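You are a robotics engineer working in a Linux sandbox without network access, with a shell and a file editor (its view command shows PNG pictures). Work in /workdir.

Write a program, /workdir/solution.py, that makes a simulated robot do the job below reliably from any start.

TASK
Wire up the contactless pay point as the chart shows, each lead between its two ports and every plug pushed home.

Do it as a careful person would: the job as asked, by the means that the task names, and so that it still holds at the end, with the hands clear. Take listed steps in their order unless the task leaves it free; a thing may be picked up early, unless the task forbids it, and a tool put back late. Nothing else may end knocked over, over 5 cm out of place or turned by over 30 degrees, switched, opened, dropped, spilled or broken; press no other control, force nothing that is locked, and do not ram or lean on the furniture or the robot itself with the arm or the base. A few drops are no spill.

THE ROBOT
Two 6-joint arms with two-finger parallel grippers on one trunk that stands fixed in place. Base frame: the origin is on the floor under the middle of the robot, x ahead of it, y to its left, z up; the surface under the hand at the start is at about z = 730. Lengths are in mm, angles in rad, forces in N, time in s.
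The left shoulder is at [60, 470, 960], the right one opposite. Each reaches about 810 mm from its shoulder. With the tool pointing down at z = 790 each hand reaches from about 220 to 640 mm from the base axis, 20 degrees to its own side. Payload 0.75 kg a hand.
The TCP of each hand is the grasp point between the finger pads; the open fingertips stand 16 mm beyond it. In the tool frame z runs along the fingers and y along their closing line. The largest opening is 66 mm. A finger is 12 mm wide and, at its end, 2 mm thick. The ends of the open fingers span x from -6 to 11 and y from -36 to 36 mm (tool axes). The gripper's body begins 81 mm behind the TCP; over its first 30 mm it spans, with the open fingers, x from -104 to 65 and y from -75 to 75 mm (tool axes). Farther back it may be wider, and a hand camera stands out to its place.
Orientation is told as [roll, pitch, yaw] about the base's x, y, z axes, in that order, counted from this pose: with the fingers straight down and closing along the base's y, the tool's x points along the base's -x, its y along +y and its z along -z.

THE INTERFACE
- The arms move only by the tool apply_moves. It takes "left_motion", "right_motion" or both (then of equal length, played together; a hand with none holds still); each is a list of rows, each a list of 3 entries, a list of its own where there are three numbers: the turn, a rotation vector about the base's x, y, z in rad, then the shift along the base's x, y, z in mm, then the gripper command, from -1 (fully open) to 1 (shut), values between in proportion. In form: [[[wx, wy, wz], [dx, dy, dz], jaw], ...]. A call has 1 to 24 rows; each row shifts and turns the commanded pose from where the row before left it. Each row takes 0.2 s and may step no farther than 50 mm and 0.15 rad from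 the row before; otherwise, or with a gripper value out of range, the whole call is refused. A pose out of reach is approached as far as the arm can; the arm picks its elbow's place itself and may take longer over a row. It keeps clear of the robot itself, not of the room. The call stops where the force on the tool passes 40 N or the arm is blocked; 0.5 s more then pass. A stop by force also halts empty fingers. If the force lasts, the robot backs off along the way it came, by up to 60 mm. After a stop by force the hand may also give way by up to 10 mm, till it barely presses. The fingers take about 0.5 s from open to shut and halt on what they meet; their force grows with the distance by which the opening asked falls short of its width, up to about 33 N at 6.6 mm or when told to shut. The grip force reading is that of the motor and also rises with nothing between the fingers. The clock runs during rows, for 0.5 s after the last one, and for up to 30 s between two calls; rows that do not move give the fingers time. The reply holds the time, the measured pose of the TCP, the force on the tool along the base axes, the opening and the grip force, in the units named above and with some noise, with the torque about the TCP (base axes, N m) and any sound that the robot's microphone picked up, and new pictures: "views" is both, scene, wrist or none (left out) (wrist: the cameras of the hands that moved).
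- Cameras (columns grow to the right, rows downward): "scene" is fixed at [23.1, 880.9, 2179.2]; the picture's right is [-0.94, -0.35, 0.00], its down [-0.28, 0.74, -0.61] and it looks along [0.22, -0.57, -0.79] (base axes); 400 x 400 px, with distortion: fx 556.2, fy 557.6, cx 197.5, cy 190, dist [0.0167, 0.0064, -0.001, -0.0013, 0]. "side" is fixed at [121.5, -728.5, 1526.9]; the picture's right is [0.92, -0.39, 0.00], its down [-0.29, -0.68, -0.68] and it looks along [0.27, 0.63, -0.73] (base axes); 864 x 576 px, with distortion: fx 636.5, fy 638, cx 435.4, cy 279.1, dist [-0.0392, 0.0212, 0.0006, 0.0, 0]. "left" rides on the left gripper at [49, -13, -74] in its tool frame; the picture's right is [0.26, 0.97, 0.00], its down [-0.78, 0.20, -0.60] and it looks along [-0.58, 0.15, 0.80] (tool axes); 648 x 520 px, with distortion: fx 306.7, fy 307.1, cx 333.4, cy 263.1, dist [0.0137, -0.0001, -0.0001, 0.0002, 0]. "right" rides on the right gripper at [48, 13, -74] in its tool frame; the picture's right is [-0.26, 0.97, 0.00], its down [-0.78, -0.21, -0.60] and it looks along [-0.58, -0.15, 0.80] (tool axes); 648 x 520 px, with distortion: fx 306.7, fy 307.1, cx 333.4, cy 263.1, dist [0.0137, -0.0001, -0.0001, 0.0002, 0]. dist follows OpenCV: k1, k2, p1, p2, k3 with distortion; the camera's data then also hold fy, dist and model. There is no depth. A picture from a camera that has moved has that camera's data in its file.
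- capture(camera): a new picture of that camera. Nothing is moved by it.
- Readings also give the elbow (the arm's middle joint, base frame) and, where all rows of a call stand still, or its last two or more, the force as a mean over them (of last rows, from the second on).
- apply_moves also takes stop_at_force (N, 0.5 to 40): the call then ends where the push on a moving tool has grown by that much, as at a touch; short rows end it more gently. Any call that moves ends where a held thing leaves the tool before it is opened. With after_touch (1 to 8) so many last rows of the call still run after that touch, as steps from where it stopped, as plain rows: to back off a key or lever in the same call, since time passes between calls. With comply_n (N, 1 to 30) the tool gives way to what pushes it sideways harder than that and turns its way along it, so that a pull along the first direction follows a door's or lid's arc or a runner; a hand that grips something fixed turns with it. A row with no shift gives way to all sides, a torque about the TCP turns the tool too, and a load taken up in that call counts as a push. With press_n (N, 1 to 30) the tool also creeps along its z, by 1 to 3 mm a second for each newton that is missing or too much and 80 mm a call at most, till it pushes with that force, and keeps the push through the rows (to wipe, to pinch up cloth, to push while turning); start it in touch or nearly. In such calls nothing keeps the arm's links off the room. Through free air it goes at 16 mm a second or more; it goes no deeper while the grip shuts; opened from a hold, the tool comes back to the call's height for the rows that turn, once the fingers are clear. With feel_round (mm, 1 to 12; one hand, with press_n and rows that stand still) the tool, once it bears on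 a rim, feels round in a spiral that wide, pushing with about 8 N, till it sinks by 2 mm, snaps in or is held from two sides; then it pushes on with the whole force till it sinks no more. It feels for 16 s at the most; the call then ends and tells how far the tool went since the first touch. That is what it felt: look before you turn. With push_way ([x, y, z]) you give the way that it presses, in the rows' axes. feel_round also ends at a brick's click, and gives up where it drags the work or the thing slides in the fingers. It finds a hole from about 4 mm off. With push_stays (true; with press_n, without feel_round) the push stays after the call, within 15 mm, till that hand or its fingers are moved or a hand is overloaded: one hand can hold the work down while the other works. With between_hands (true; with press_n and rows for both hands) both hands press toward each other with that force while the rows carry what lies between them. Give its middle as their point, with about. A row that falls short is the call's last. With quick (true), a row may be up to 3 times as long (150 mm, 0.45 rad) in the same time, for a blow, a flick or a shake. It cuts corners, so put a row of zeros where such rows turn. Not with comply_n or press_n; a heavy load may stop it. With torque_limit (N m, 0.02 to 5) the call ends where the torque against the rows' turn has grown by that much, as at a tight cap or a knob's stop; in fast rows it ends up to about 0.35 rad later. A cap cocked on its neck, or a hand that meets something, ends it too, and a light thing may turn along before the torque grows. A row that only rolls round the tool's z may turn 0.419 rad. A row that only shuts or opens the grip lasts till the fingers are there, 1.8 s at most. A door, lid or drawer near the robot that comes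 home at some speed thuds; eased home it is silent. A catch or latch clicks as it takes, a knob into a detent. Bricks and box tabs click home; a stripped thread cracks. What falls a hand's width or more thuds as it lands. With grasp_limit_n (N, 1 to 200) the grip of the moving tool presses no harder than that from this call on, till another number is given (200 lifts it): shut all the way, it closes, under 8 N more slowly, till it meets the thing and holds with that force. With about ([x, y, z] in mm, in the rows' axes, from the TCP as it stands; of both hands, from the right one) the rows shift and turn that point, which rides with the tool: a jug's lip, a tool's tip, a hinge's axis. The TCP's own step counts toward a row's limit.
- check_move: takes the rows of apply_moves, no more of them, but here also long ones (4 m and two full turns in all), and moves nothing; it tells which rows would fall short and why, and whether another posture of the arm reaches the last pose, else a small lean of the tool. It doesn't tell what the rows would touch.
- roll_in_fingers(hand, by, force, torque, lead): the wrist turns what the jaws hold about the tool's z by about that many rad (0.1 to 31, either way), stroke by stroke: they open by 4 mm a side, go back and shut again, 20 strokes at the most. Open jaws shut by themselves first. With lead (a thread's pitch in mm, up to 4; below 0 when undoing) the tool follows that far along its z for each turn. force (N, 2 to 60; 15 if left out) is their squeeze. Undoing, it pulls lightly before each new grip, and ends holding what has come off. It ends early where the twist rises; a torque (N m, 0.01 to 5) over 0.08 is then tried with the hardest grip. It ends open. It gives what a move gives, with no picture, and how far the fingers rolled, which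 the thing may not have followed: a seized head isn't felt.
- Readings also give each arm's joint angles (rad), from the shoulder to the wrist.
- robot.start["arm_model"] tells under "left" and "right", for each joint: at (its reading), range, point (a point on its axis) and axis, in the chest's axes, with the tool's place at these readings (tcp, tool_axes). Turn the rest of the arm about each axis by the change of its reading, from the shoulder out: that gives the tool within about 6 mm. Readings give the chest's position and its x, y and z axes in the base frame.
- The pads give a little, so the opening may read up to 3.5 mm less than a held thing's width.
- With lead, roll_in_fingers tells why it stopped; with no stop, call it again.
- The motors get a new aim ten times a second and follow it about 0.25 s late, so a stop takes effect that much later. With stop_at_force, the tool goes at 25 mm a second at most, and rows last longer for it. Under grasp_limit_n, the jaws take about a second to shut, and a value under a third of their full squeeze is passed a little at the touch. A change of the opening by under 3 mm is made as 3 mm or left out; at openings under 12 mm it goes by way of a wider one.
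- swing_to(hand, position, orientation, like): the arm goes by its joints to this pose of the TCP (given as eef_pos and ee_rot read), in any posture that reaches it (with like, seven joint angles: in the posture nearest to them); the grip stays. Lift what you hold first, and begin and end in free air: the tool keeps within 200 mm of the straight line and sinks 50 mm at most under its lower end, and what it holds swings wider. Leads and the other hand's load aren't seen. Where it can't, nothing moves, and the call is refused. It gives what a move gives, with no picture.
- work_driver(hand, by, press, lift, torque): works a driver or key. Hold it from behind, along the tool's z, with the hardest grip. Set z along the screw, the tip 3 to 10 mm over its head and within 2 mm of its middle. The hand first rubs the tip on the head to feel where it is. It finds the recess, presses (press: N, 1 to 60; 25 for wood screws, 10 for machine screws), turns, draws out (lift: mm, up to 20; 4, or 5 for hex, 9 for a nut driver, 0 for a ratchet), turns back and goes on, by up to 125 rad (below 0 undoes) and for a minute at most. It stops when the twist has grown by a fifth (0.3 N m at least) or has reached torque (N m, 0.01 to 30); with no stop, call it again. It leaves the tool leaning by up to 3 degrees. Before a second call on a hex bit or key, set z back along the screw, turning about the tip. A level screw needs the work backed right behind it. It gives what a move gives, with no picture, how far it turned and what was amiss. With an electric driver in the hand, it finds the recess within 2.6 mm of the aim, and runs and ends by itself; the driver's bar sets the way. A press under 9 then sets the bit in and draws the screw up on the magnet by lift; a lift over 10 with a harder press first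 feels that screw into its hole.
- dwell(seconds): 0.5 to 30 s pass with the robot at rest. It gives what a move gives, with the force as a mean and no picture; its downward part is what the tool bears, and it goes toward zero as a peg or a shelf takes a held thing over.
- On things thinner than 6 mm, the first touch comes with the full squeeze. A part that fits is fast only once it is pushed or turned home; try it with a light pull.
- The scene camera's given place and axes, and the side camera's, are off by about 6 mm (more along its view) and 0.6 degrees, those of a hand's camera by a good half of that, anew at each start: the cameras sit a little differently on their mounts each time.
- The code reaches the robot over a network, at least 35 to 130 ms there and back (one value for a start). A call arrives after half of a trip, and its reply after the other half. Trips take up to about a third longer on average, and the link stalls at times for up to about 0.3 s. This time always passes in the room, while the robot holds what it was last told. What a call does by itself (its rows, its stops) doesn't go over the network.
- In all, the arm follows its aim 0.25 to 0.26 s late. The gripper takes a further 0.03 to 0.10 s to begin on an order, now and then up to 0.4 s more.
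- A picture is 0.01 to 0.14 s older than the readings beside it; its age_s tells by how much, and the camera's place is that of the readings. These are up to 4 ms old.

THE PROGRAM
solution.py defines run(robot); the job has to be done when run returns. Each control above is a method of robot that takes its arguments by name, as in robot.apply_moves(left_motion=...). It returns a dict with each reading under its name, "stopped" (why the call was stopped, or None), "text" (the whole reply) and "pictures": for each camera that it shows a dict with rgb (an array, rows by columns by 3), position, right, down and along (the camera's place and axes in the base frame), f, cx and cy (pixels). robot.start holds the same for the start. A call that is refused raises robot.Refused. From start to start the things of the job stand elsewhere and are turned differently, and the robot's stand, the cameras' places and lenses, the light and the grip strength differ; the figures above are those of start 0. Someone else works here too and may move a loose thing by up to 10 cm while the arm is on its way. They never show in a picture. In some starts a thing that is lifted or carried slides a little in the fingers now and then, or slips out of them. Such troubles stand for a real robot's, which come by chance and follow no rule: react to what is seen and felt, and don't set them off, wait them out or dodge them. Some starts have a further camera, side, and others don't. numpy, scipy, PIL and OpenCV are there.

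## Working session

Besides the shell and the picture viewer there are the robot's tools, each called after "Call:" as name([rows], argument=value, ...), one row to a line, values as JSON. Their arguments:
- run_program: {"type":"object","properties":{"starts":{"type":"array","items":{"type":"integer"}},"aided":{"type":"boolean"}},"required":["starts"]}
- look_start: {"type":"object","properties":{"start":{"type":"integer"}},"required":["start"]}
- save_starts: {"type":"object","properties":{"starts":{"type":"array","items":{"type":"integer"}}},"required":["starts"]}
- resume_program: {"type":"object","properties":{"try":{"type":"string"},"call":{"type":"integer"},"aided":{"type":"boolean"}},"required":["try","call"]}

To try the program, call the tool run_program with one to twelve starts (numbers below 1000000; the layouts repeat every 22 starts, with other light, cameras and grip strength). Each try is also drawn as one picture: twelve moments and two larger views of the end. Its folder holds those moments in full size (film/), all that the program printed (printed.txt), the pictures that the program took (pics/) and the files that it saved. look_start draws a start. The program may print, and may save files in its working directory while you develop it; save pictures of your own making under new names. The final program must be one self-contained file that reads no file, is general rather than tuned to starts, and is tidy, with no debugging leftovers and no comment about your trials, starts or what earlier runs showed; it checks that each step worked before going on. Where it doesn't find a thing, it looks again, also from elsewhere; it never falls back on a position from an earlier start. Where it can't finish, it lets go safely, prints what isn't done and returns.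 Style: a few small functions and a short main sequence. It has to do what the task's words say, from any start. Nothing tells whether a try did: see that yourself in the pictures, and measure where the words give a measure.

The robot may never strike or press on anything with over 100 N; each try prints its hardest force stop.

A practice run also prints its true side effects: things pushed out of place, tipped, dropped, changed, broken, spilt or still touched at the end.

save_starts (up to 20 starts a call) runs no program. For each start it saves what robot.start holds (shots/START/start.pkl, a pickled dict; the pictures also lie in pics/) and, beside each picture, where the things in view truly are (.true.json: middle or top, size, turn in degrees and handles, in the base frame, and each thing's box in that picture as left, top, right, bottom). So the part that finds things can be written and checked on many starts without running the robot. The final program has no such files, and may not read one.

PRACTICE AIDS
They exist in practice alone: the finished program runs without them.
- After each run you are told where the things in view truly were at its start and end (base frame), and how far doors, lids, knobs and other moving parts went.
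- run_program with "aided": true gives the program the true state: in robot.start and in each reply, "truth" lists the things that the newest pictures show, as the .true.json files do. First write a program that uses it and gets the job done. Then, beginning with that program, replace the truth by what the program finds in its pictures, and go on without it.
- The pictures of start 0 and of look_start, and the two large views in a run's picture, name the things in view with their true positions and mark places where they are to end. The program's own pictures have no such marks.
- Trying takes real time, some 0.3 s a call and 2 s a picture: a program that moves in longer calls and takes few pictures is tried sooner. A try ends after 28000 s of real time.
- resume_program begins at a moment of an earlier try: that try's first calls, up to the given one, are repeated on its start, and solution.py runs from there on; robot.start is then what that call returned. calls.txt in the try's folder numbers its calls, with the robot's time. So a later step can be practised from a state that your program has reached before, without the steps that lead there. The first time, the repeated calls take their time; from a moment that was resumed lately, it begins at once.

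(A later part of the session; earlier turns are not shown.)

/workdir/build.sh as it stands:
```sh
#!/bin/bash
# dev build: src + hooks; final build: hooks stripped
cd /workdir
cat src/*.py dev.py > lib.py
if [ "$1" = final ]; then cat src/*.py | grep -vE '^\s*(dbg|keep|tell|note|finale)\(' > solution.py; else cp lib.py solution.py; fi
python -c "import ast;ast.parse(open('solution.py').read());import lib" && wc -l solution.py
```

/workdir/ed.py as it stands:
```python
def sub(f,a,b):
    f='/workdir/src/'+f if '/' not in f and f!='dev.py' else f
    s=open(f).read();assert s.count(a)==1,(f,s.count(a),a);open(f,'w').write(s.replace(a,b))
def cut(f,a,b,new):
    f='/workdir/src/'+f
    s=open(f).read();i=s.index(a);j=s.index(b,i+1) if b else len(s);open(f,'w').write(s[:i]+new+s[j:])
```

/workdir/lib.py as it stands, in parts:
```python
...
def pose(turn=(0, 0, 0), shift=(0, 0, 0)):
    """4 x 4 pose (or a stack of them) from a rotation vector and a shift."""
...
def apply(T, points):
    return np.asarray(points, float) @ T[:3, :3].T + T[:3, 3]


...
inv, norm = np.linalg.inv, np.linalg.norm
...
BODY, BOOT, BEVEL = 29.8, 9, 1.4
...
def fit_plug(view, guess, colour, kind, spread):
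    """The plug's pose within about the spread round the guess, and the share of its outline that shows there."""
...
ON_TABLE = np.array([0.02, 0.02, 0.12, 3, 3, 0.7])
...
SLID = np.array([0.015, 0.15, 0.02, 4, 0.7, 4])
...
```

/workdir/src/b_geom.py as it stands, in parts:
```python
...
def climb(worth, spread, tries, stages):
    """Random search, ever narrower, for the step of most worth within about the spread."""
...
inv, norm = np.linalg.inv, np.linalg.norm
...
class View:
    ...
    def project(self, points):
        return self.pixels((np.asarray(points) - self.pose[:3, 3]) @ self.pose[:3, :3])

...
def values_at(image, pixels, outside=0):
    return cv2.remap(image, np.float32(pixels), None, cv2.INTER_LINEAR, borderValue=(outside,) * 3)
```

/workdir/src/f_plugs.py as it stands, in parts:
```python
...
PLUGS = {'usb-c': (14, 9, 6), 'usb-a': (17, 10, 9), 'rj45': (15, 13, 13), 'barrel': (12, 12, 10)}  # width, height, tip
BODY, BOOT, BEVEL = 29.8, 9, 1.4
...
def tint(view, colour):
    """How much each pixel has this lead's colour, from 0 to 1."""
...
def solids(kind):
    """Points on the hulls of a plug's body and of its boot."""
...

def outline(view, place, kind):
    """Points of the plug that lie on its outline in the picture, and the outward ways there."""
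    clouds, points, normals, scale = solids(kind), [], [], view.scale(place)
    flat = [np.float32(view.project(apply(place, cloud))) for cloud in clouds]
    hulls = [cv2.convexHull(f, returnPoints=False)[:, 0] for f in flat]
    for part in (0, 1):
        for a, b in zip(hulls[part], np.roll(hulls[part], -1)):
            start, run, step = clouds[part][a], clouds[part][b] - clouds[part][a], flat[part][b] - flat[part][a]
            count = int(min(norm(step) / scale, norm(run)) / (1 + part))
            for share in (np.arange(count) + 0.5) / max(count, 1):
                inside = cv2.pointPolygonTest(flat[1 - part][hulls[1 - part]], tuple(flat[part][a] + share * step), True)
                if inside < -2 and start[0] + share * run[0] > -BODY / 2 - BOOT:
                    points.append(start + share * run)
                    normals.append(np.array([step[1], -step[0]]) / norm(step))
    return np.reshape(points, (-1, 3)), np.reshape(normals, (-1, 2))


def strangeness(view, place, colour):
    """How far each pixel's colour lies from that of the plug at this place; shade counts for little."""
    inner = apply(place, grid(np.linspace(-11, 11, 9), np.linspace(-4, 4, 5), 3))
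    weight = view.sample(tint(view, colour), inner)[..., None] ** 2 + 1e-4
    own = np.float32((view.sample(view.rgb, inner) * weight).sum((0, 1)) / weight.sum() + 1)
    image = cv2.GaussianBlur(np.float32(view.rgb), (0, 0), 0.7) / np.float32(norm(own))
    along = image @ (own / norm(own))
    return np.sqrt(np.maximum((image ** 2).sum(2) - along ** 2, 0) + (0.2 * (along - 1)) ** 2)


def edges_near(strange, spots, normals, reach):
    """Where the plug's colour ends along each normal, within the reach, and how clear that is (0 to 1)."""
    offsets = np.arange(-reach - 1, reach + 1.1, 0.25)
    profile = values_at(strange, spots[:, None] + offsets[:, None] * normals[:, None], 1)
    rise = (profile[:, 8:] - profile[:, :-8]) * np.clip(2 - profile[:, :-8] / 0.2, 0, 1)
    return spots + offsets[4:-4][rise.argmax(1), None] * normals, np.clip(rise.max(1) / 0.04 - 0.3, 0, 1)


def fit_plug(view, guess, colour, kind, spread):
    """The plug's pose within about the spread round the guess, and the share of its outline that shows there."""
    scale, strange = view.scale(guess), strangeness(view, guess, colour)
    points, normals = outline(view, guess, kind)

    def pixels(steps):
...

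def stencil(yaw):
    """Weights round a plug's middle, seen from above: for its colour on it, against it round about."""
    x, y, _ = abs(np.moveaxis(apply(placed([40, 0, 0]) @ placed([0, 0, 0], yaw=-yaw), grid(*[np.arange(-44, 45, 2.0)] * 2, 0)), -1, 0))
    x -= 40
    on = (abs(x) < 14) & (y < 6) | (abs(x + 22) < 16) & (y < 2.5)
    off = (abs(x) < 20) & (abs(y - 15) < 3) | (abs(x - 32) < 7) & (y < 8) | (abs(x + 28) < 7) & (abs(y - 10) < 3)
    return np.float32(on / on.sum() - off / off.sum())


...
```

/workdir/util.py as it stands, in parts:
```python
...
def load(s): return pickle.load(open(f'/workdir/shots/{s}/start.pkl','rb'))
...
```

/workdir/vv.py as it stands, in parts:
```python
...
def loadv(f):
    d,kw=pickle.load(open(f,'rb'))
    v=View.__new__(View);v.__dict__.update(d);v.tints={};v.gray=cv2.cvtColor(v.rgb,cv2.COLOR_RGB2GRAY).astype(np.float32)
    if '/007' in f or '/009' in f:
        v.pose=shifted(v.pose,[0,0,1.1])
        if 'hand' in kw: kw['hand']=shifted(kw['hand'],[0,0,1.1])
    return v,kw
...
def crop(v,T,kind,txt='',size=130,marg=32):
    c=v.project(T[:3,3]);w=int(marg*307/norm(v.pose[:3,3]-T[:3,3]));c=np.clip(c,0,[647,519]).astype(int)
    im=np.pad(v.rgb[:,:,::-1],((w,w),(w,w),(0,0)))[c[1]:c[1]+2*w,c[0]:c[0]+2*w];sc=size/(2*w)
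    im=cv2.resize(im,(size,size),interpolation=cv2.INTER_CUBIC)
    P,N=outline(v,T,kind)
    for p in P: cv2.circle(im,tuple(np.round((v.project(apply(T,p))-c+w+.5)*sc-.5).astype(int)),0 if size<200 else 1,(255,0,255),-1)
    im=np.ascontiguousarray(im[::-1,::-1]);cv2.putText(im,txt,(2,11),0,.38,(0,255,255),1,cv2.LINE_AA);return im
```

View /workdir/tmp/m1.png

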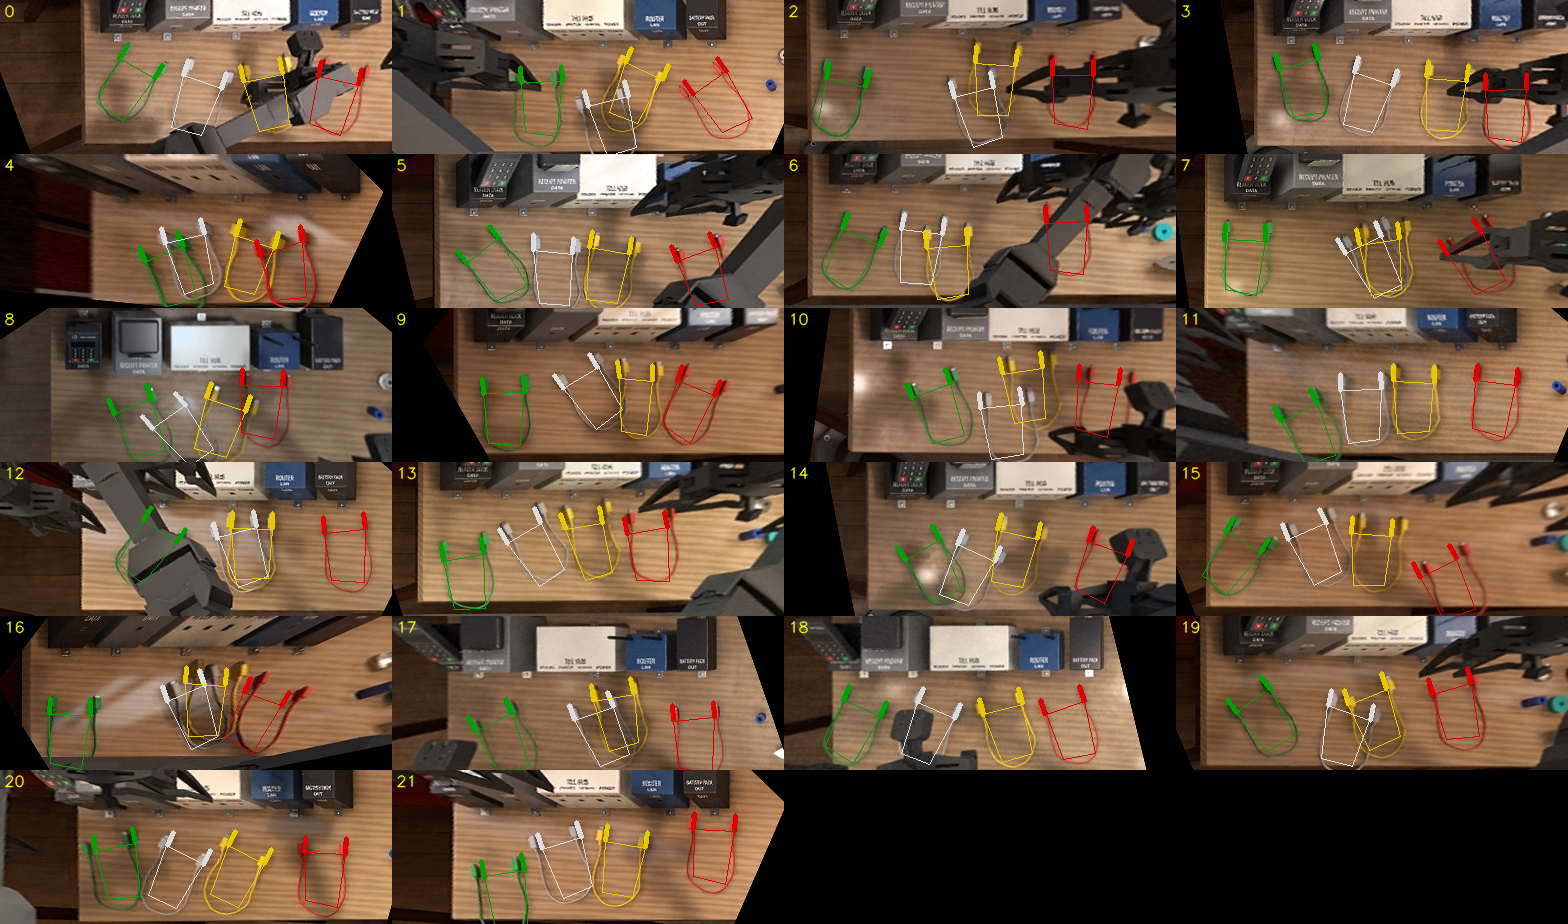

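```bash
cd /workdir; sed -n '/grey 1 /,/grey 5 /p' runs/013_start1/dev.txt | grep -v '^    ' | cut -c1-200 | head -40; python vv.py 013_start1 4 0.6 'v00[89]*' 'v01[0-9]*'
```

```text
===== grey 1 [(-155, -54, 14, 'a')] till hub ('right', 0.66)
moved [(-150, -53, -42, 'a')]
===== grey 2 [(-150, -53, -42, 'a')] till hub ('right', 0.66)
===== grey 3 [(-148, -57, -42, 'a')] till hub ('right', 0.66)
===== grey 4 [(-148, -57, -42, 'a')] till hub ('right', 0.66)
down [-0.4 -0.1 -0.3 0.1 -2.1 0.3] [-2.9 -2.1 8.7]
grip grey usb-a 0.30 -1.41 -0.27 16.00 17
  v015 gripped truth-est [-4.6 1.0 -0.7] tilt 90 est pitch -0.34 op 16.00
watch 0.39 0.45 [0.5 0.6 -0.0 -0.9 0.2 -1.0] [2.4 2.7 -1.1 -2.0 1.9 0.3] 4
  v016 watched truth-est [-4.1 0.7 0.7] tilt 89 est pitch 0.99 op 16.00
watch 0.21 0.40 [-0.0 -0.0 0.0 0.0 0.1 0.0] [0.2 -2.7 0.0 2.5 0.5 5.7] 5
  v017 watched truth-est [-4.6 -3.0 0.1] tilt 90 est pitch -0.04 op 16.00
watch 0.22 0.46 [-0.0 -0.0 -0.0 -0.0 0.0 0.0] [0.2 2.7 -0.0 3.8 0.3 4.0] 3
  v018 watched truth-est [-8.8 -3.3 -4.3] tilt 90 est pitch 3.03 op 16.00
OUTCOME grey till hub (0, 0) jammed 7.58
  v019 stuck truth-est [-8.8 -4.2 -4.2] tilt 93 est pitch 0.09 op 16.00
watch 0.31 0.50 [0.0 0.0 0.0 0.0 -0.0 0.0] [0.3 5.7 -0.1 -0.2 -0.1 -1.2] 3
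  v020 watched truth-est [-8.8 -4.3 -4.3] tilt 93 est pitch 0.01 op 16.00
OUTCOME grey till hub (0, 0) jammed 8.02
  v021 stuck truth-est [-8.3 -3.4 -4.5] tilt 95 est pitch -0.17 op 16.00
watch 0.25 0.46 [0.0 -0.0 0.0 -0.0 -0.0 -0.0] [0.0 2.8 -0.1 1.3 -0.1 -2.0] 3
  v022 watched truth-est [-8.4 -3.7 -4.7] tilt 95 est pitch -0.16 op 16.00
OUTCOME grey till hub (0, 1.6) jammed 7.99
  v023 stuck truth-est [-9.3 -4.3 -4.5] tilt 95 est pitch -0.07 op 16.00
watch 0.36 0.45 [0.0 -0.0 0.0 0.0 -0.0 0.0] [0.0 -3.0 -0.0 1.1 -0.1 -0.8] 4
  v024 watched truth-est [-9.0 -3.8 -4.9] tilt 95 est pitch -0.11 op 16.00
OUTCOME grey till hub (0, -1.6) jammed 8.04
  v025 stuck truth-est [-9.3 -4.5 -4.7] tilt 95 est pitch 0.02 op 16.00
watch 0.30 0.54 [0.0 -0.0 0.0 -0.0 -0.1 -0.0] [-0.1 2.6 -0.3 0.3 -0.2 -1.7] 2
  v026 watched truth-est [-8.7 -3.6 -4.8] tilt 95 est pitch -0.05 op 16.00
OUTCOME grey till hub (1.8, 0) jammed 8.33
  v027 stuck truth-est [-9.6 -3.9 -5.2] tilt 98 est pitch 0.08 op 16.00
watch 0.26 0.53 [0.0 -0.0 0.0 0.0 -0.0 0.0] [0.0 5.8 -0.6 -1.3 -0.1 -3.6] 3
  v028 watched truth-est [-7.1 -4.0 -2.3] tilt 97 est pitch 6.09 op 16.00
OUTCOME grey till hub (-1.8, 0) jammed 6.73
  v029 stuck truth-est [-7.0 -4.3 -3.1] tilt 103 est pitch 0.02 op 16.00
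watch 0.34 0.46 [0.0 0.0 -0.0 -0.0 0.0 -0.0] [0.0 -1.7 -0.2 1.5 -0.0 0.1] 3
  v030 watched truth-est [-6.8 -3.9 -2.8] tilt 103 est pitch 0.08 op 16.00
OUTCOME grey till hub (0, 3.2) jammed 6.83
  v031 stuck truth-est [-7.1 -3.7 -3.0] tilt 103 est pitch 0.02 op 16.00
```

View /workdir/tmp/m1.png

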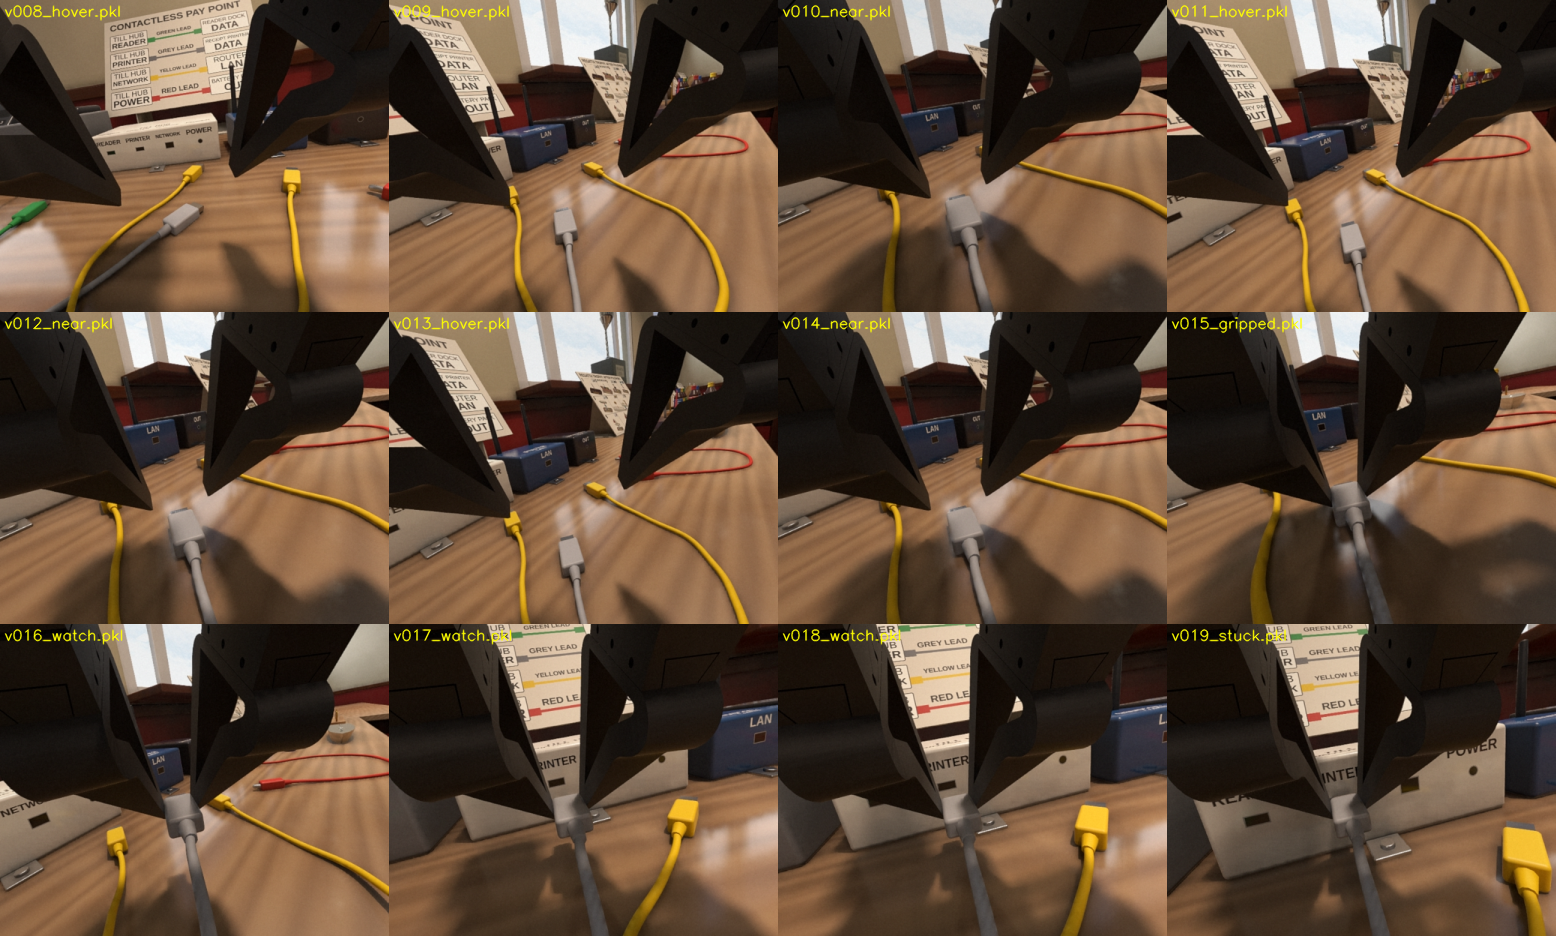

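```bash
cd /workdir; cat t18.py; cat > t24.py <<'E'
import sys,glob
from vv import *
fs=[]
for a in sys.argv[3:]: fs+=sorted(glob.glob('runs/'+a))
size=int(sys.argv[2]);ims=[]
for f in fs:
    v,kw=loadv(f)
    ims.append(crop(v,kw['place'],kw['kind'],f"{f.split('/')[1][9:]} {f.split('/')[-1][1:9]} {kw['q']:.2f}",size))
montage(ims,int(sys.argv[1]))
E
python t24.py 5 300 '013_start1/v009*' '013_start1/v01[0-8]*'
```

```text
from vv import *
def zoom(v,c,w=60,size=420):
    c=np.round(v.project(c)).astype(int)
    im=np.pad(v.rgb[:,:,::-1],((w,w),(w,w),(0,0)))[c[1]:c[1]+2*w,c[0]:c[0]+2*w]
    im=cv2.resize(im,(size,size),interpolation=cv2.INTER_CUBIC)
    f=lambda P:((v.project(P)-c+w+.5)*size/(2*w)-.5)
    return im,f
if __name__=='__main__':
  ims=[];L=[]
  for fn in sys.argv[1:]:
    for f in sorted(glob.glob('runs/'+fn)):
        v,kw=loadv(f);T=kw['place'];w,h,tip=PLUGS[kw['kind']]
        im,F=zoom(v,apply(T,[BODY/2,0,0]),70,360)
        im=(255*(im/255.)**0.7).astype(np.uint8)
        for p in outline(v,T,kw['kind'])[0]: cv2.circle(im,tuple(np.int32(np.round(F(apply(T,p))))),0,(255,0,255),-1)
        ims.append(im[::-1,::-1]);L.append(f[5:].replace('start',''))
  montage(ims,4,labels=L)
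```

View /workdir/tmp/m1.png

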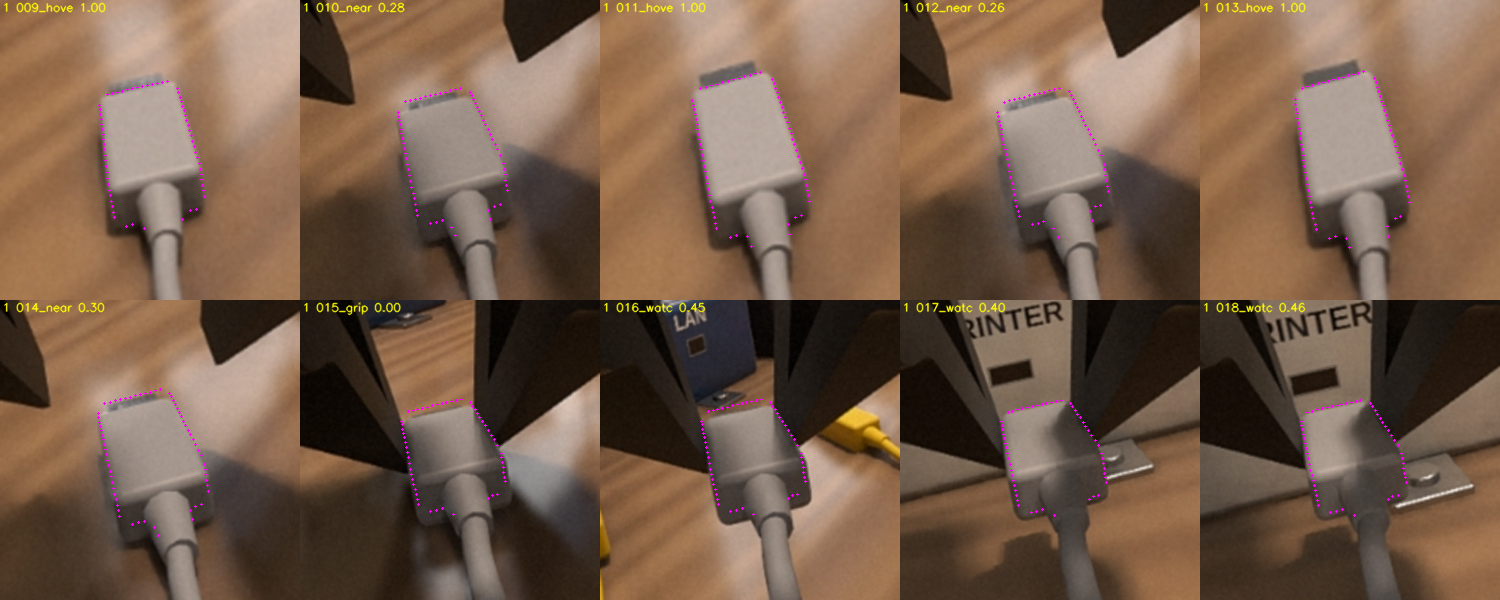

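```bash
cd /workdir; sed -n '/green 0 /,/green 1 /p' runs/013_start1/dev.txt | cut -c1-200 | head; sed -n '/grey 0 /,/grey 1 /p' runs/013_start2/dev.txt | cut -c1-200 | head;  grep -n "heard" runs/013_start1/calls.txt | head -3; head -c 600 runs/013_start1/calls.txt; echo; for s in 0 1 2 3 4 5; do echo "# $s"; awk '/^=====/{if(o)print o; o=$2" "$3; n=0} /truth-est/&&!/stuck/{n++; if(n<5){match($0,/\[[^]]*\]/); o=o" "substr($0,RSTART,RLENGTH); match($0,/tilt [0-9]+/); o=o substr($0,RSTART+5,RLENGTH-5)}} END{print o}' runs/013_start$s/dev.txt | grep '\['; done
```

```text
===== green 0 [(-110, 130, 2, 'a'), (-114, 246, 2, 'c')] reader dock ('left', 0.33)
down [0.0 0.3 -0.0 -0.7 0.9 0.3] [-1.8 0.7 3.5]
grip green usb-c 0.63 0.25 0.01 12.90 14
  v089 gripped truth-est [1.0 -3.2 -0.3] tilt 90 est pitch 0.36 op 12.90
===== green 1 [(-110, 130, 2, 'a'), (-114, 247, 3, 'c')] reader dock ('left', 0.33)
===== grey 0 [(-127, -79, 13, 'a'), (-156, 34, 14, 'a')] receipt printer ('left', 0.33)
down [0.4 -0.0 -0.0 -0.5 1.0 0.1] [-4.7 6.1 4.6]
grip grey usb-a 0.87 0.37 0.02 15.90 17
  v003 gripped truth-est [4.4 -2.1 0.1] tilt 90 est pitch -0.09 op 15.90
===== grey 1 [(-127, -79, 13, 'a'), (-156, 34, 14, 'a')] receipt printer ('left', 0.33)
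1 2.4 s apply_moves
2 4.6 s apply_moves
3 7.0 s apply_moves
4 7.0 s capture
5 10.6 s apply_moves
6 10.7 s capture
7 12.8 s apply_moves
8 12.9 s capture
9 15.2 s apply_moves
10 15.3 s capture
11 17.3 s apply_moves
12 17.3 s capture
13 19.5 s apply_moves
14 19.5 s capture
15 21.8 s apply_moves
16 21.9 s capture
17 24.1 s apply_moves
18 24.1 s capture
19 26.2 s apply_moves
20 26.3 s capture
21 29.4 s apply_moves
22 31.8 s apply_moves
23 31.9 s capture
24 33.8 s apply_moves
25 33.9 s capture
26 36.0 s apply_moves
27 36.1 s capture
28 38.2 s apply_moves
29 38.3 s capture
30 40.6 s apply_moves
31 40
# 0
grey 0 [0.3 3.4 2.3]90 [-0.6 3.4 2.7]89 [-0.8 4.2 3.0]90 [-0.5 5.0 2.6]90
grey 1 [-0.8 4.4 2.5]90 [-0.8 4.9 2.9]90 [0.2 4.9 2.7]89 [0.4 4.8 2.2]89
yellow 0 [2.4 4.4 2.6]90 [1.5 3.8 2.4]90 [1.3 5.1 3.0]90 [0.8 4.5 2.8]90
yellow 1 [2.5 4.4 2.8]90 [2.6 4.1 2.6]90 [2.7 4.5 2.8]90 [2.6 4.8 2.6]90
green 0 [-1.0 3.8 2.8]91 [-2.0 3.3 2.7]90 [-2.6 3.8 2.8]91 [-2.5 4.2 2.9]90
green 1 [-2.6 4.5 2.4]90 [-2.3 3.6 3.1]89
green 3 [1.0 1.9 2.6]87 [-0.0 1.5 2.5]87
green 5 [-1.9 4.3 4.2]88 [-1.1 4.9 3.7]88 [-1.7 3.9 4.0]89 [-1.3 4.8 3.7]90
red 0 [4.1 2.9 2.8]90 [3.7 3.4 2.7]90 [4.4 3.8 2.4]89 [4.1 5.1 2.3]89
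red 1 [6.4 4.4 3.0]90 [4.0 4.2 2.7]91 [4.7 5.2 2.8]90 [4.1 5.1 3.3]90
red 2 [3.7 3.7 2.6]90 [2.4 4.7 2.9]90 [1.6 5.0 3.1]90 [1.7 5.1 3.6]90
# 1
grey 0 [0.6 -2.3 -0.7]90 [0.8 -1.9 -0.4]90 [1.6 -3.5 -0.6]90 [1.4 -4.1 -0.5]90
grey 4 [-4.6 1.0 -0.7]90 [-4.1 0.7 0.7]89 [-4.6 -3.0 0.1]90 [-8.8 -3.3 -4.3]90
grey 6 [-7.6 -1.3 2.1]94
grey 7 [-11.1 1.4 4.7]96
grey 8 [-11.7 1.7 3.6]95 [-11.7 1.1 3.4]94 [-13.1 -4.6 3.4]95 [-12.2 -4.5 2.6]95
grey 10 [-2.1 -3.3 -1.3]90 [-1.5 -3.3 -1.5]90 [-1.1 -3.3 -1.3]93 [-1.0 -3.5 -1.5]93
yellow 1 [-2.5 -3.2 -1.0]90 [-2.2 -3.9 -1.8]90 [-1.9 -3.3 -1.4]91 [-1.7 -4.0 -2.1]91
yellow 2 [-1.4 -4.0 -0.6]90 [-0.5 -3.7 -1.0]90 [-1.0 -3.2 -0.9]90 [-1.6 -3.6 -1.0]90
green 0 [1.0 -3.2 -0.3]90
green 1 [1.3 -2.8 -0.4]90 [0.5 -4.3 0.3]90 [1.1 -4.3 -1.0]90 [1.4 -4.6 -0.7]90
green 3 [-0.6 -3.6 -0.7]90 [-0.8 -3.8 -0.6]90 [-1.1 -3.8 -0.2]90 [-0.1 -4.1 0.2]90
red 0 [-5.0 -4.1 0.8]90 [-4.4 -2.8 0.9]90 [-4.7 -2.7 0.9]89 [-4.3 -3.5 1.4]89
red 1 [-3.3 -2.8 0.5]90 [-3.3 -2.7 1.0]91 [-3.1 -3.6 0.6]89 [-3.0 -3.2 0.4]89
# 2
grey 0 [4.4 -2.1 0.1]90
grey 1 [5.1 -2.7 0.4]90 [4.4 -2.4 0.6]90 [5.6 -3.2 0.7]91 [5.4 -2.8 1.3]91
grey 3 [3.4 -0.7 1.9]89 [2.8 -1.5 2.0]88 [3.2 -2.7 2.0]89 [3.5 -2.4 2.8]88
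yellow 0 [3.7 -2.1 2.3]90 [4.2 -2.2 1.8]90 [3.3 -1.7 1.3]92 [3.7 -1.9 2.1]92
yellow 1 [2.7 -1.8 3.6]90 [3.3 -3.1 2.3]95 [3.7 -2.5 2.5]95 [4.0 -2.9 2.7]95
green 0 [4.7 -2.0 3.6]90 [4.8 -2.7 3.5]90 [4.8 -2.4 3.7]89 [4.5 -2.4 3.8]90
green 1 [5.0 -1.8 4.1]90 [4.8 -3.0 3.2]90 [4.7 -2.6 4.7]89 [4.5 -3.0 3.7]89
green 2 [5.0 -2.0 5.4]90 [4.7 -2.2 4.3]89
green 3 [6.0 -1.9 5.2]90 [5.6 -2.6 5.0]90
green 4 [6.0 -2.1 4.9]90 [4.7 -2.6 4.5]90
green 5 [5.0 -1.8 5.0]90 [5.2 -2.5 5.0]90
green 6 [5.2 -1.9 4.6]89 [5.0 -2.1 3.8]90
green 7 [4.7 -1.9 4.4]90 [5.0 -2.4 3.3]89 [5.3 -2.6 3.7]89 [5.4 -2.3 3.6]90
green 9 [36.1 -85.6 3.3]90
green 10 [38.0 -97.4 3.4]90
green 11 [35.9 -84.1 3.3]90
red 0 [3.2 -1.6 3.3]90 [2.7 -1.4 2.8]90 [2.3 -1.0 3.6]90 [3.0 -1.3 3.0]90
red 1 [3.6 -1.3 2.9]90 [3.4 -1.4 2.1]90 [3.3 -1.0 2.6]90 [4.1 -1.5 3.4]90
# 3
grey 0 [7.8 -7.5 -0.1]90 [7.0 -7.0 -0.6]89 [8.4 -7.7 0.4]90 [7.5 -7.7 0.9]90
grey 1 [4.3 -6.1 -0.4]90 [4.7 -6.1 0.2]90 [4.9 -7.1 0.2]90 [4.9 -6.9 0.2]89
yellow 0 [2.4 -6.6 1.0]90 [1.8 -6.4 0.4]90 [1.1 -6.7 0.3]90 [1.0 -7.8 0.3]91
yellow 1 [3.2 -6.1 0.6]90 [4.2 -6.1 -0.3]90 [4.4 -7.1 -0.5]90 [4.7 -6.4 0.1]90
green 0 [10.9 -6.2 0.1]90 [10.3 -6.7 -1.0]90 [8.7 -7.5 0.5]110 [9.2 -7.3 1.0]92
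green 1 [8.7 -6.9 0.9]90 [8.5 -6.9 0.5]90
green 3 [5.1 -4.3 1.3]87 [5.5 -4.2 0.9]87 [5.4 -6.6 0.3]89 [5.8 -6.9 1.0]89
red 0 [-1.5 -5.4 2.5]90 [-0.7 -4.9 1.8]93 [-0.2 -6.5 1.8]92 [-0.9 -6.0 2.4]93
red 1 [-1.8 -6.2 2.6]90 [-1.0 -6.0 3.0]89 [-1.2 -5.5 3.3]90 [-0.8 -6.7 2.5]90
red 2 [1.1 -4.9 2.3]90 [0.9 -5.6 2.1]90 [4.2 -6.6 1.6]90 [3.4 -6.6 1.4]89
# 4
grey 0 [0.7 -2.2 -1.3]90 [0.5 -2.4 -1.9]90 [0.4 -2.0 -1.3]90 [-0.2 -2.3 -1.5]90
grey 1 [0.6 -2.1 -0.4]90 [0.0 -2.3 -1.1]90 [-1.2 -3.2 -2.1]92 [-0.5 -3.2 -2.3]92
yellow 0 [-3.2 -2.2 0.7]90 [-3.3 -2.5 0.6]90 [-3.7 -2.6 -0.2]90 [-3.7 -2.8 0.5]91
yellow 2 [-2.1 -3.4 0.9]90 [-2.9 -3.1 -0.5]90 [-2.4 -3.0 -0.4]91 [-3.2 -3.3 -0.3]91
green 0 [-0.1 -2.1 -0.2]90 [-0.7 -2.8 -0.4]90 [-0.2 -2.6 -1.3]90 [-0.4 -3.4 -0.9]90
green 2 [-1.3 -1.2 -1.0]90 [-3.8 -0.8 -1.2]90
green 4 [-1.7 -2.5 -1.1]90 [-1.9 -1.9 -1.2]90 [-2.0 -2.5 -1.6]90 [-1.8 -2.9 -1.8]90
red 0 [-4.0 -2.5 -1.2]90 [-4.0 -2.3 -1.3]91 [-5.5 -2.2 -0.8]91 [-5.2 -3.1 -1.0]91
red 1 [-4.7 -2.4 -0.6]90 [-5.0 -2.5 -0.8]90 [-5.6 -2.4 -0.2]91 [-5.2 -2.4 -0.1]90
red 2 [-5.6 -2.7 -0.0]90 [-5.6 -1.6 0.2]90 [-6.1 -1.8 -0.2]91 [-5.7 -2.2 0.6]90
red 3 [-5.7 -1.7 0.1]90 [-5.6 -1.6 1.0]90 [-6.3 -1.7 0.4]91 [-5.5 -1.5 0.4]90
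red 4 [-1.8 -2.1 -0.5]90 [-3.0 -2.3 -1.5]89
red 7 [-4.5 -1.8 0.1]90 [-5.6 -1.7 0.3]90 [-6.5 -1.8 -0.2]91 [-5.9 -2.1 -0.1]91
red 8 [-11.3 1.7 1.4]96 [-8.0 1.1 2.4]96 [-7.8 -1.6 2.8]97 [-6.7 -1.5 3.4]86
red 10 [-2.9 -1.6 0.3]90 [-4.3 -1.7 0.8]90 [-4.5 -1.4 0.8]91 [-3.6 -2.0 -0.2]90
# 5
grey 0 [3.0 -5.0 -0.8]90 [2.5 -5.4 -0.5]89 [3.0 -5.5 -0.3]90 [3.2 -5.8 -0.4]90
grey 1 [1.3 -4.4 -0.6]90 [1.5 -4.7 -0.9]90 [2.1 -5.2 -0.6]90 [1.2 -4.9 0.2]90
yellow 0 [-0.9 -4.2 1.7]90 [-1.4 -4.3 0.8]90 [-1.4 -4.2 1.4]90 [-1.0 -4.5 1.4]90
yellow 2 [-1.6 -5.4 1.5]90 [-1.4 -4.3 0.6]90 [-0.9 -4.2 0.8]90 [-0.8 -4.4 1.3]90
green 0 [6.8 -3.1 -0.8]90 [6.4 -3.0 -2.2]91 [5.6 -5.5 -2.0]91 [5.1 -5.4 -2.1]91
green 1 [3.6 -6.0 -0.5]90 [3.9 -4.2 -0.3]90 [1.1 -4.5 0.2]90 [1.5 -5.0 0.2]90
red 0 [-1.8 -4.0 1.3]90 [-2.4 -4.0 1.3]91 [-2.7 -4.3 1.5]90 [-2.3 -4.5 0.4]91
red 1 [-2.3 -4.5 1.2]90 [-1.9 -4.3 0.9]90 [-0.4 -4.4 2.0]90 [-1.0 -4.4 1.4]89
```

```bash
cd /workdir; cat > t25.py <<'E'
from vv import *
import collections
c=collections.Counter();low=[]
for f in sorted(glob.glob('runs/01[1-3]*/v*.pkl')):
    d,kw=pickle.load(open(f,'rb'));tag=f.split('_')[-1][:-4]
    c[tag,kw.get('colour')]+=1
print(sorted(c.items()))
E
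python t25.py; python vv.py 013_start4 4 0.6 'v075*' 'v076*' 'v096*' 'v097*' 'v117*' 'v138*' 'v142*' 'v143*'
```

```text
[(('gripped', 'green'), 37), (('gripped', 'grey'), 21), (('gripped', 'red'), 24), (('gripped', 'yellow'), 17), (('hover', 'green'), 47), (('hover', 'grey'), 28), (('hover', 'red'), 29), (('hover', 'yellow'), 22), (('near', 'green'), 37), (('near', 'grey'), 23), (('near', 'red'), 24), (('near', 'yellow'), 17), (('seated', 'green'), 14), (('seated', 'grey'), 16), (('seated', 'red'), 16), (('seated', 'yellow'), 16), (('stuck', 'green'), 25), (('stuck', 'grey'), 19), (('stuck', 'red'), 57), (('stuck', 'yellow'), 14), (('watch', 'green'), 84), (('watch', 'grey'), 71), (('watch', 'red'), 120), (('watch', 'yellow'), 64)]
```

View /workdir/tmp/m1.png

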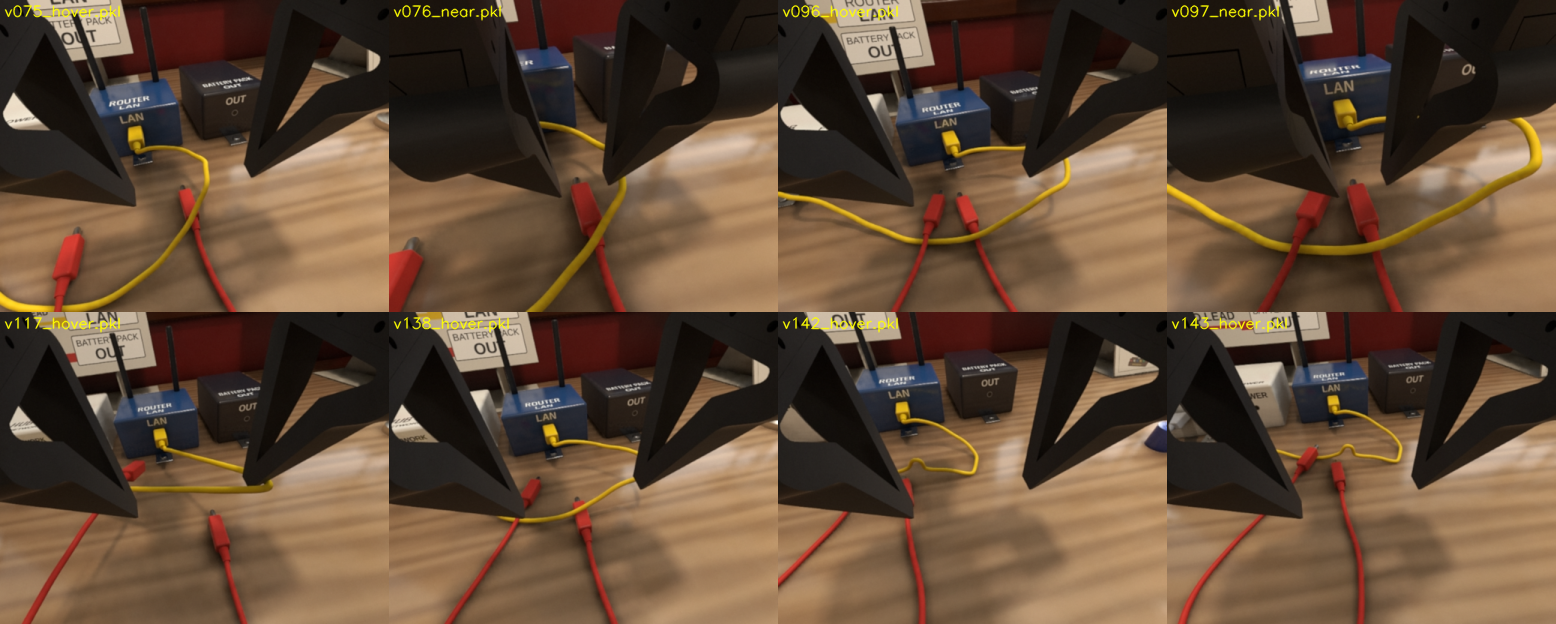

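```bash
cd /workdir; cat > t26.py <<'E'
# perturbation test of fit_plug on saved views
from vv import *
import lib,importlib,sys,multiprocessing as mp
def cases(col,tags):
    for f in sorted(glob.glob('runs/01[1-3]*/v*.pkl')):
        tag=f.split('_')[-1][:-4]
        if tag in tags:
            d,kw=pickle.load(open(f,'rb'))
            if kw.get('colour') in col: yield f
def job(f):
    v,kw=loadv(f);rng=np.random.default_rng(1);near='near' in f
    sp=ON_TABLE*[1,1,.4,1,1,1] if near else SLID
    out=[]
    for k in range(4):
        s=rng.normal(size=6)*sp*0.6*(k>0)
        T,q=lib.fit_plug(v,kw['place']@pose(s[:3],s[3:]),kw['colour'],kw['kind'],sp)
        out.append((T,q))
    return f,out
if __name__=='__main__':
    fs=list(cases(sys.argv[1].split(','),sys.argv[2].split(',')))
    with mp.Pool(2) as p: R=p.map(job,fs)
    rows=[]
    for f,out in R:
        v,kw=loadv(f)
        nose=np.array([apply(inv(kw['place'])@T,[BODY/2+9,0,0])-[BODY/2+9,0,0] for T,q in out])
        sc=np.abs(nose-np.median(nose,0)).max(0)
        rows.append((sc[0]/2+sc[2],f,out,np.median(nose,0),sc))
    S=np.array([r[4] for r in rows]);Q=np.array([r[2][0][1] for r in rows])
    print(len(rows),'scatter 50/90/100',np.percentile(S,[50,90,100],axis=0).round(2).tolist(),'q',np.percentile(Q,[0,10,50]).round(2),'n bad',(S[:,0]/2+S[:,2]>2).sum())
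    rows.sort(key=lambda r:-r[0]-abs(r[3][0])/2-abs(r[3][2]));ims=[]
    for _,f,out,m,sc in rows[:18]:
        v,kw=loadv(f);T,q=max(out,key=lambda o:o[1])
        ims.append(crop(v,T,kw['kind'],f"{f[7]}/{f.split('/')[1][9:]} {f.split('/')[-1][1:7]} q{q:.2f} {m[0]:.1f},{m[2]:.1f} s{sc[0]:.1f},{sc[2]:.1f}",250,26))
    montage(ims,6)
E
export OMP_NUM_THREADS=1; time python t26.py grey near,watch
```

```text
94 scatter 50/90/100 [[0.37, 0.09, 0.33], [2.08, 0.41, 4.96], [4.8, 2.03, 10.76]] q [0.25 0.38 0.54] n bad 20
real	0m11.925s
user	0m20.862s
sys	0m0.928s
```

View /workdir/tmp/m1.png

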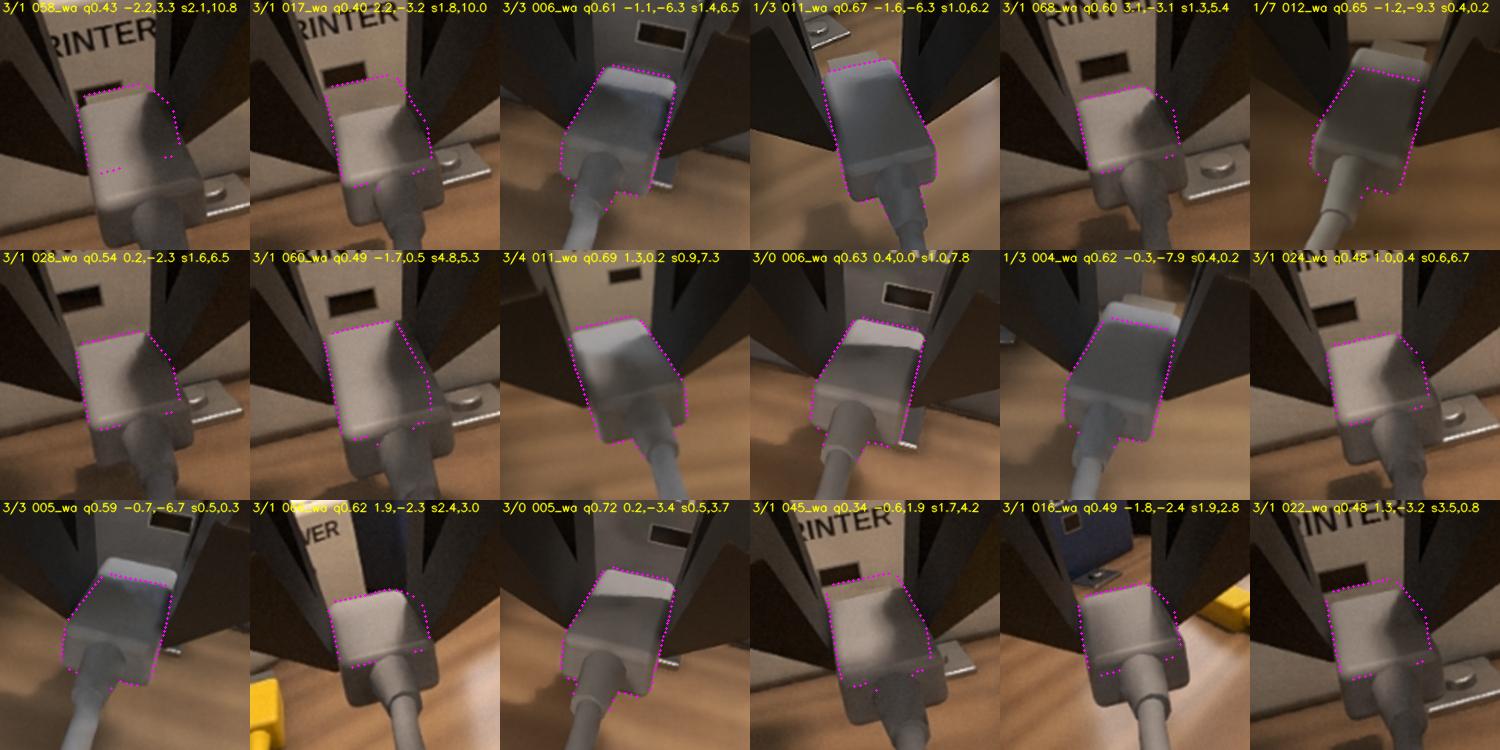

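```bash
cd /workdir; mkdir -p bak/013b; cp src/* bak/013b/; cat > /tmp/e.py <<'E'
import sys;sys.path.insert(0,'/workdir')
from ed import *
cut('f_plugs.py','def outline(','def stencil(','''def outline(view, place, kind):
    """Points on the plug's edges in the picture, the outward ways there, and which of them lie on its rim."""
    (body, boot), scale, edges = solids(kind), view.scale(place), []
    width, height, _ = PLUGS[kind]
    flat = [np.float32(view.project(apply(place, cloud))) for cloud in (body, boot)]
    hulls = [cv2.convexHull(f, returnPoints=False)[:, 0] for f in flat]
    lines = [(cloud[a], cloud[b], 1 - part) for part, cloud in enumerate((body, boot))
             for a, b in zip(hulls[part], np.roll(hulls[part], -1))]
    ridge = np.array([-BODY / 2 + 0.4, width / 2 - BEVEL, height / 2 - 0.5])
    for start, end, other in lines + [(ridge, ridge * [1, -1, 1], 1)]:
        a, b = view.project(apply(place, [start, end]))
        count = int(min(norm(b - a) / scale, norm(end - start)) * (1 if other else 0.7))
        for share in (np.arange(count) + 0.5) / max(count, 1):
            point = start + share * (end - start)
            free = cv2.pointPolygonTest(flat[other][hulls[other]], tuple(a + share * (b - a)), True) < -2
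            if (free or not other) and point[0] > -BODY / 2 - BOOT:
                edges.append([*point, *((b - a)[::-1] * [1, -1] / norm(b - a)), free and start is not ridge])
    edges = np.reshape(edges, (-1, 6))
    return edges[:, :3], edges[:, 3:5], edges[:, 5]


def contrast(a, b, level):
    """How clearly two colours differ, where colours are about this level; shade counts for little."""
    size = np.sqrt((level * level).sum(-1)) + 1e-3
    shade = ((a - b) * level).sum(-1) / size
    return np.sqrt(np.maximum(((a - b) ** 2).sum(-1) - KK * shade ** 2, 0)) / (size + 30)
KK=0.9;T1=0.06;T2=0.03;FL=0.3


def edges_near(image, spots, normals, reach):
    """Where the colour changes most along each normal, within the reach, and how clear that is (0 to 1)."""
    offsets = np.arange(-reach - 1, reach + 1.1, 0.25)
    profile = values_at(image, spots[:, None] + offsets[:, None] * normals[:, None])
    change = contrast(profile[:, 8:], profile[:, :-8], profile.mean(1, keepdims=True))
    return spots + offsets[4:-4][change.argmax(1), None] * normals, np.clip(change.max(1) / T2 - 0.3, 0, 1)


def fit_plug(view, guess, colour, kind, spread):
    """The plug's pose within about the spread round the guess, and the share of its outline that shows there."""
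    scale, image = view.scale(guess), cv2.GaussianBlur(np.float32(view.rgb), (0, 0), 0.7)
    points, normals, rim = outline(view, guess, kind)

    def pixels(steps):
        T = guess @ pose(steps[..., :3], steps[..., 3:])
        return view.project(points @ T[..., :3, :3].swapaxes(-1, -2) + T[..., None, :3, 3])

    def worth(steps, slop):
        sides = pixels(steps) + np.multiply.outer([-1, 1], normals[None] * max(slop * scale, 1))
        inside, outside = (values_at(image, side) for side in sides)
        own, beyond = (values_at(tint(view, colour), side) for side in sides)
        edge = np.minimum(contrast(inside, outside, (inside + outside) / 2) / T1, 1)
        return ((FL + own) * (0.3 + edge - 0.5 * rim * beyond)).mean(1) - 0.003 * ((steps / spread) ** 2).sum(1)

    def misfit(s):
        miss = ((pixels(s) - edges) * normals).sum(1)
        return np.r_[(0.4 + 0.8 * rim) * clear * miss / np.sqrt(1 + (miss / 0.8) ** 2), s / spread]

    if len(points) < 30:
        return guess, 0
    step = climb(worth, spread, 600, ((1, 2.5), (0.5, 1.7), (0.3, 1), (0.15, 0.7), (0.08, 0.5)))[0]
    for reach in (max(scale, 2), 2, 2):
        points, normals, rim = outline(view, guess @ pose(step[:3], step[3:]), kind)
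        if len(points) < 30:
            return guess, 0
        edges, clear = edges_near(image, pixels(step), normals, reach)
        step = least_squares(misfit, step, x_scale=spread, max_nfev=8).x
    near = abs(((pixels(step) - edges) * normals).sum(1)) < 1
    tinted = values_at(tint(view, colour), (pixels(step) - max(scale, 2) * normals)[None])[0]
    return guess @ pose(step[:3], step[3:]), (clear * near * np.minimum(2.5 * tinted, 1))[rim > 0].mean()


''')
sub('/workdir/vv.py','P,N=outline(v,T,kind)','P=outline(v,T,kind)[0]')
E
python /tmp/e.py; ./build.sh; export OMP_NUM_THREADS=1; time python t26.py grey near,watch
```

```text
1074 solution.py
94 scatter 50/90/100 [[0.15, 0.05, 0.09], [3.44, 0.62, 4.09], [16.19, 1.72, 16.89]] q [0.14 0.47 0.78] n bad 18
real	0m16.210s
user	0m29.506s
sys	0m1.077s
```

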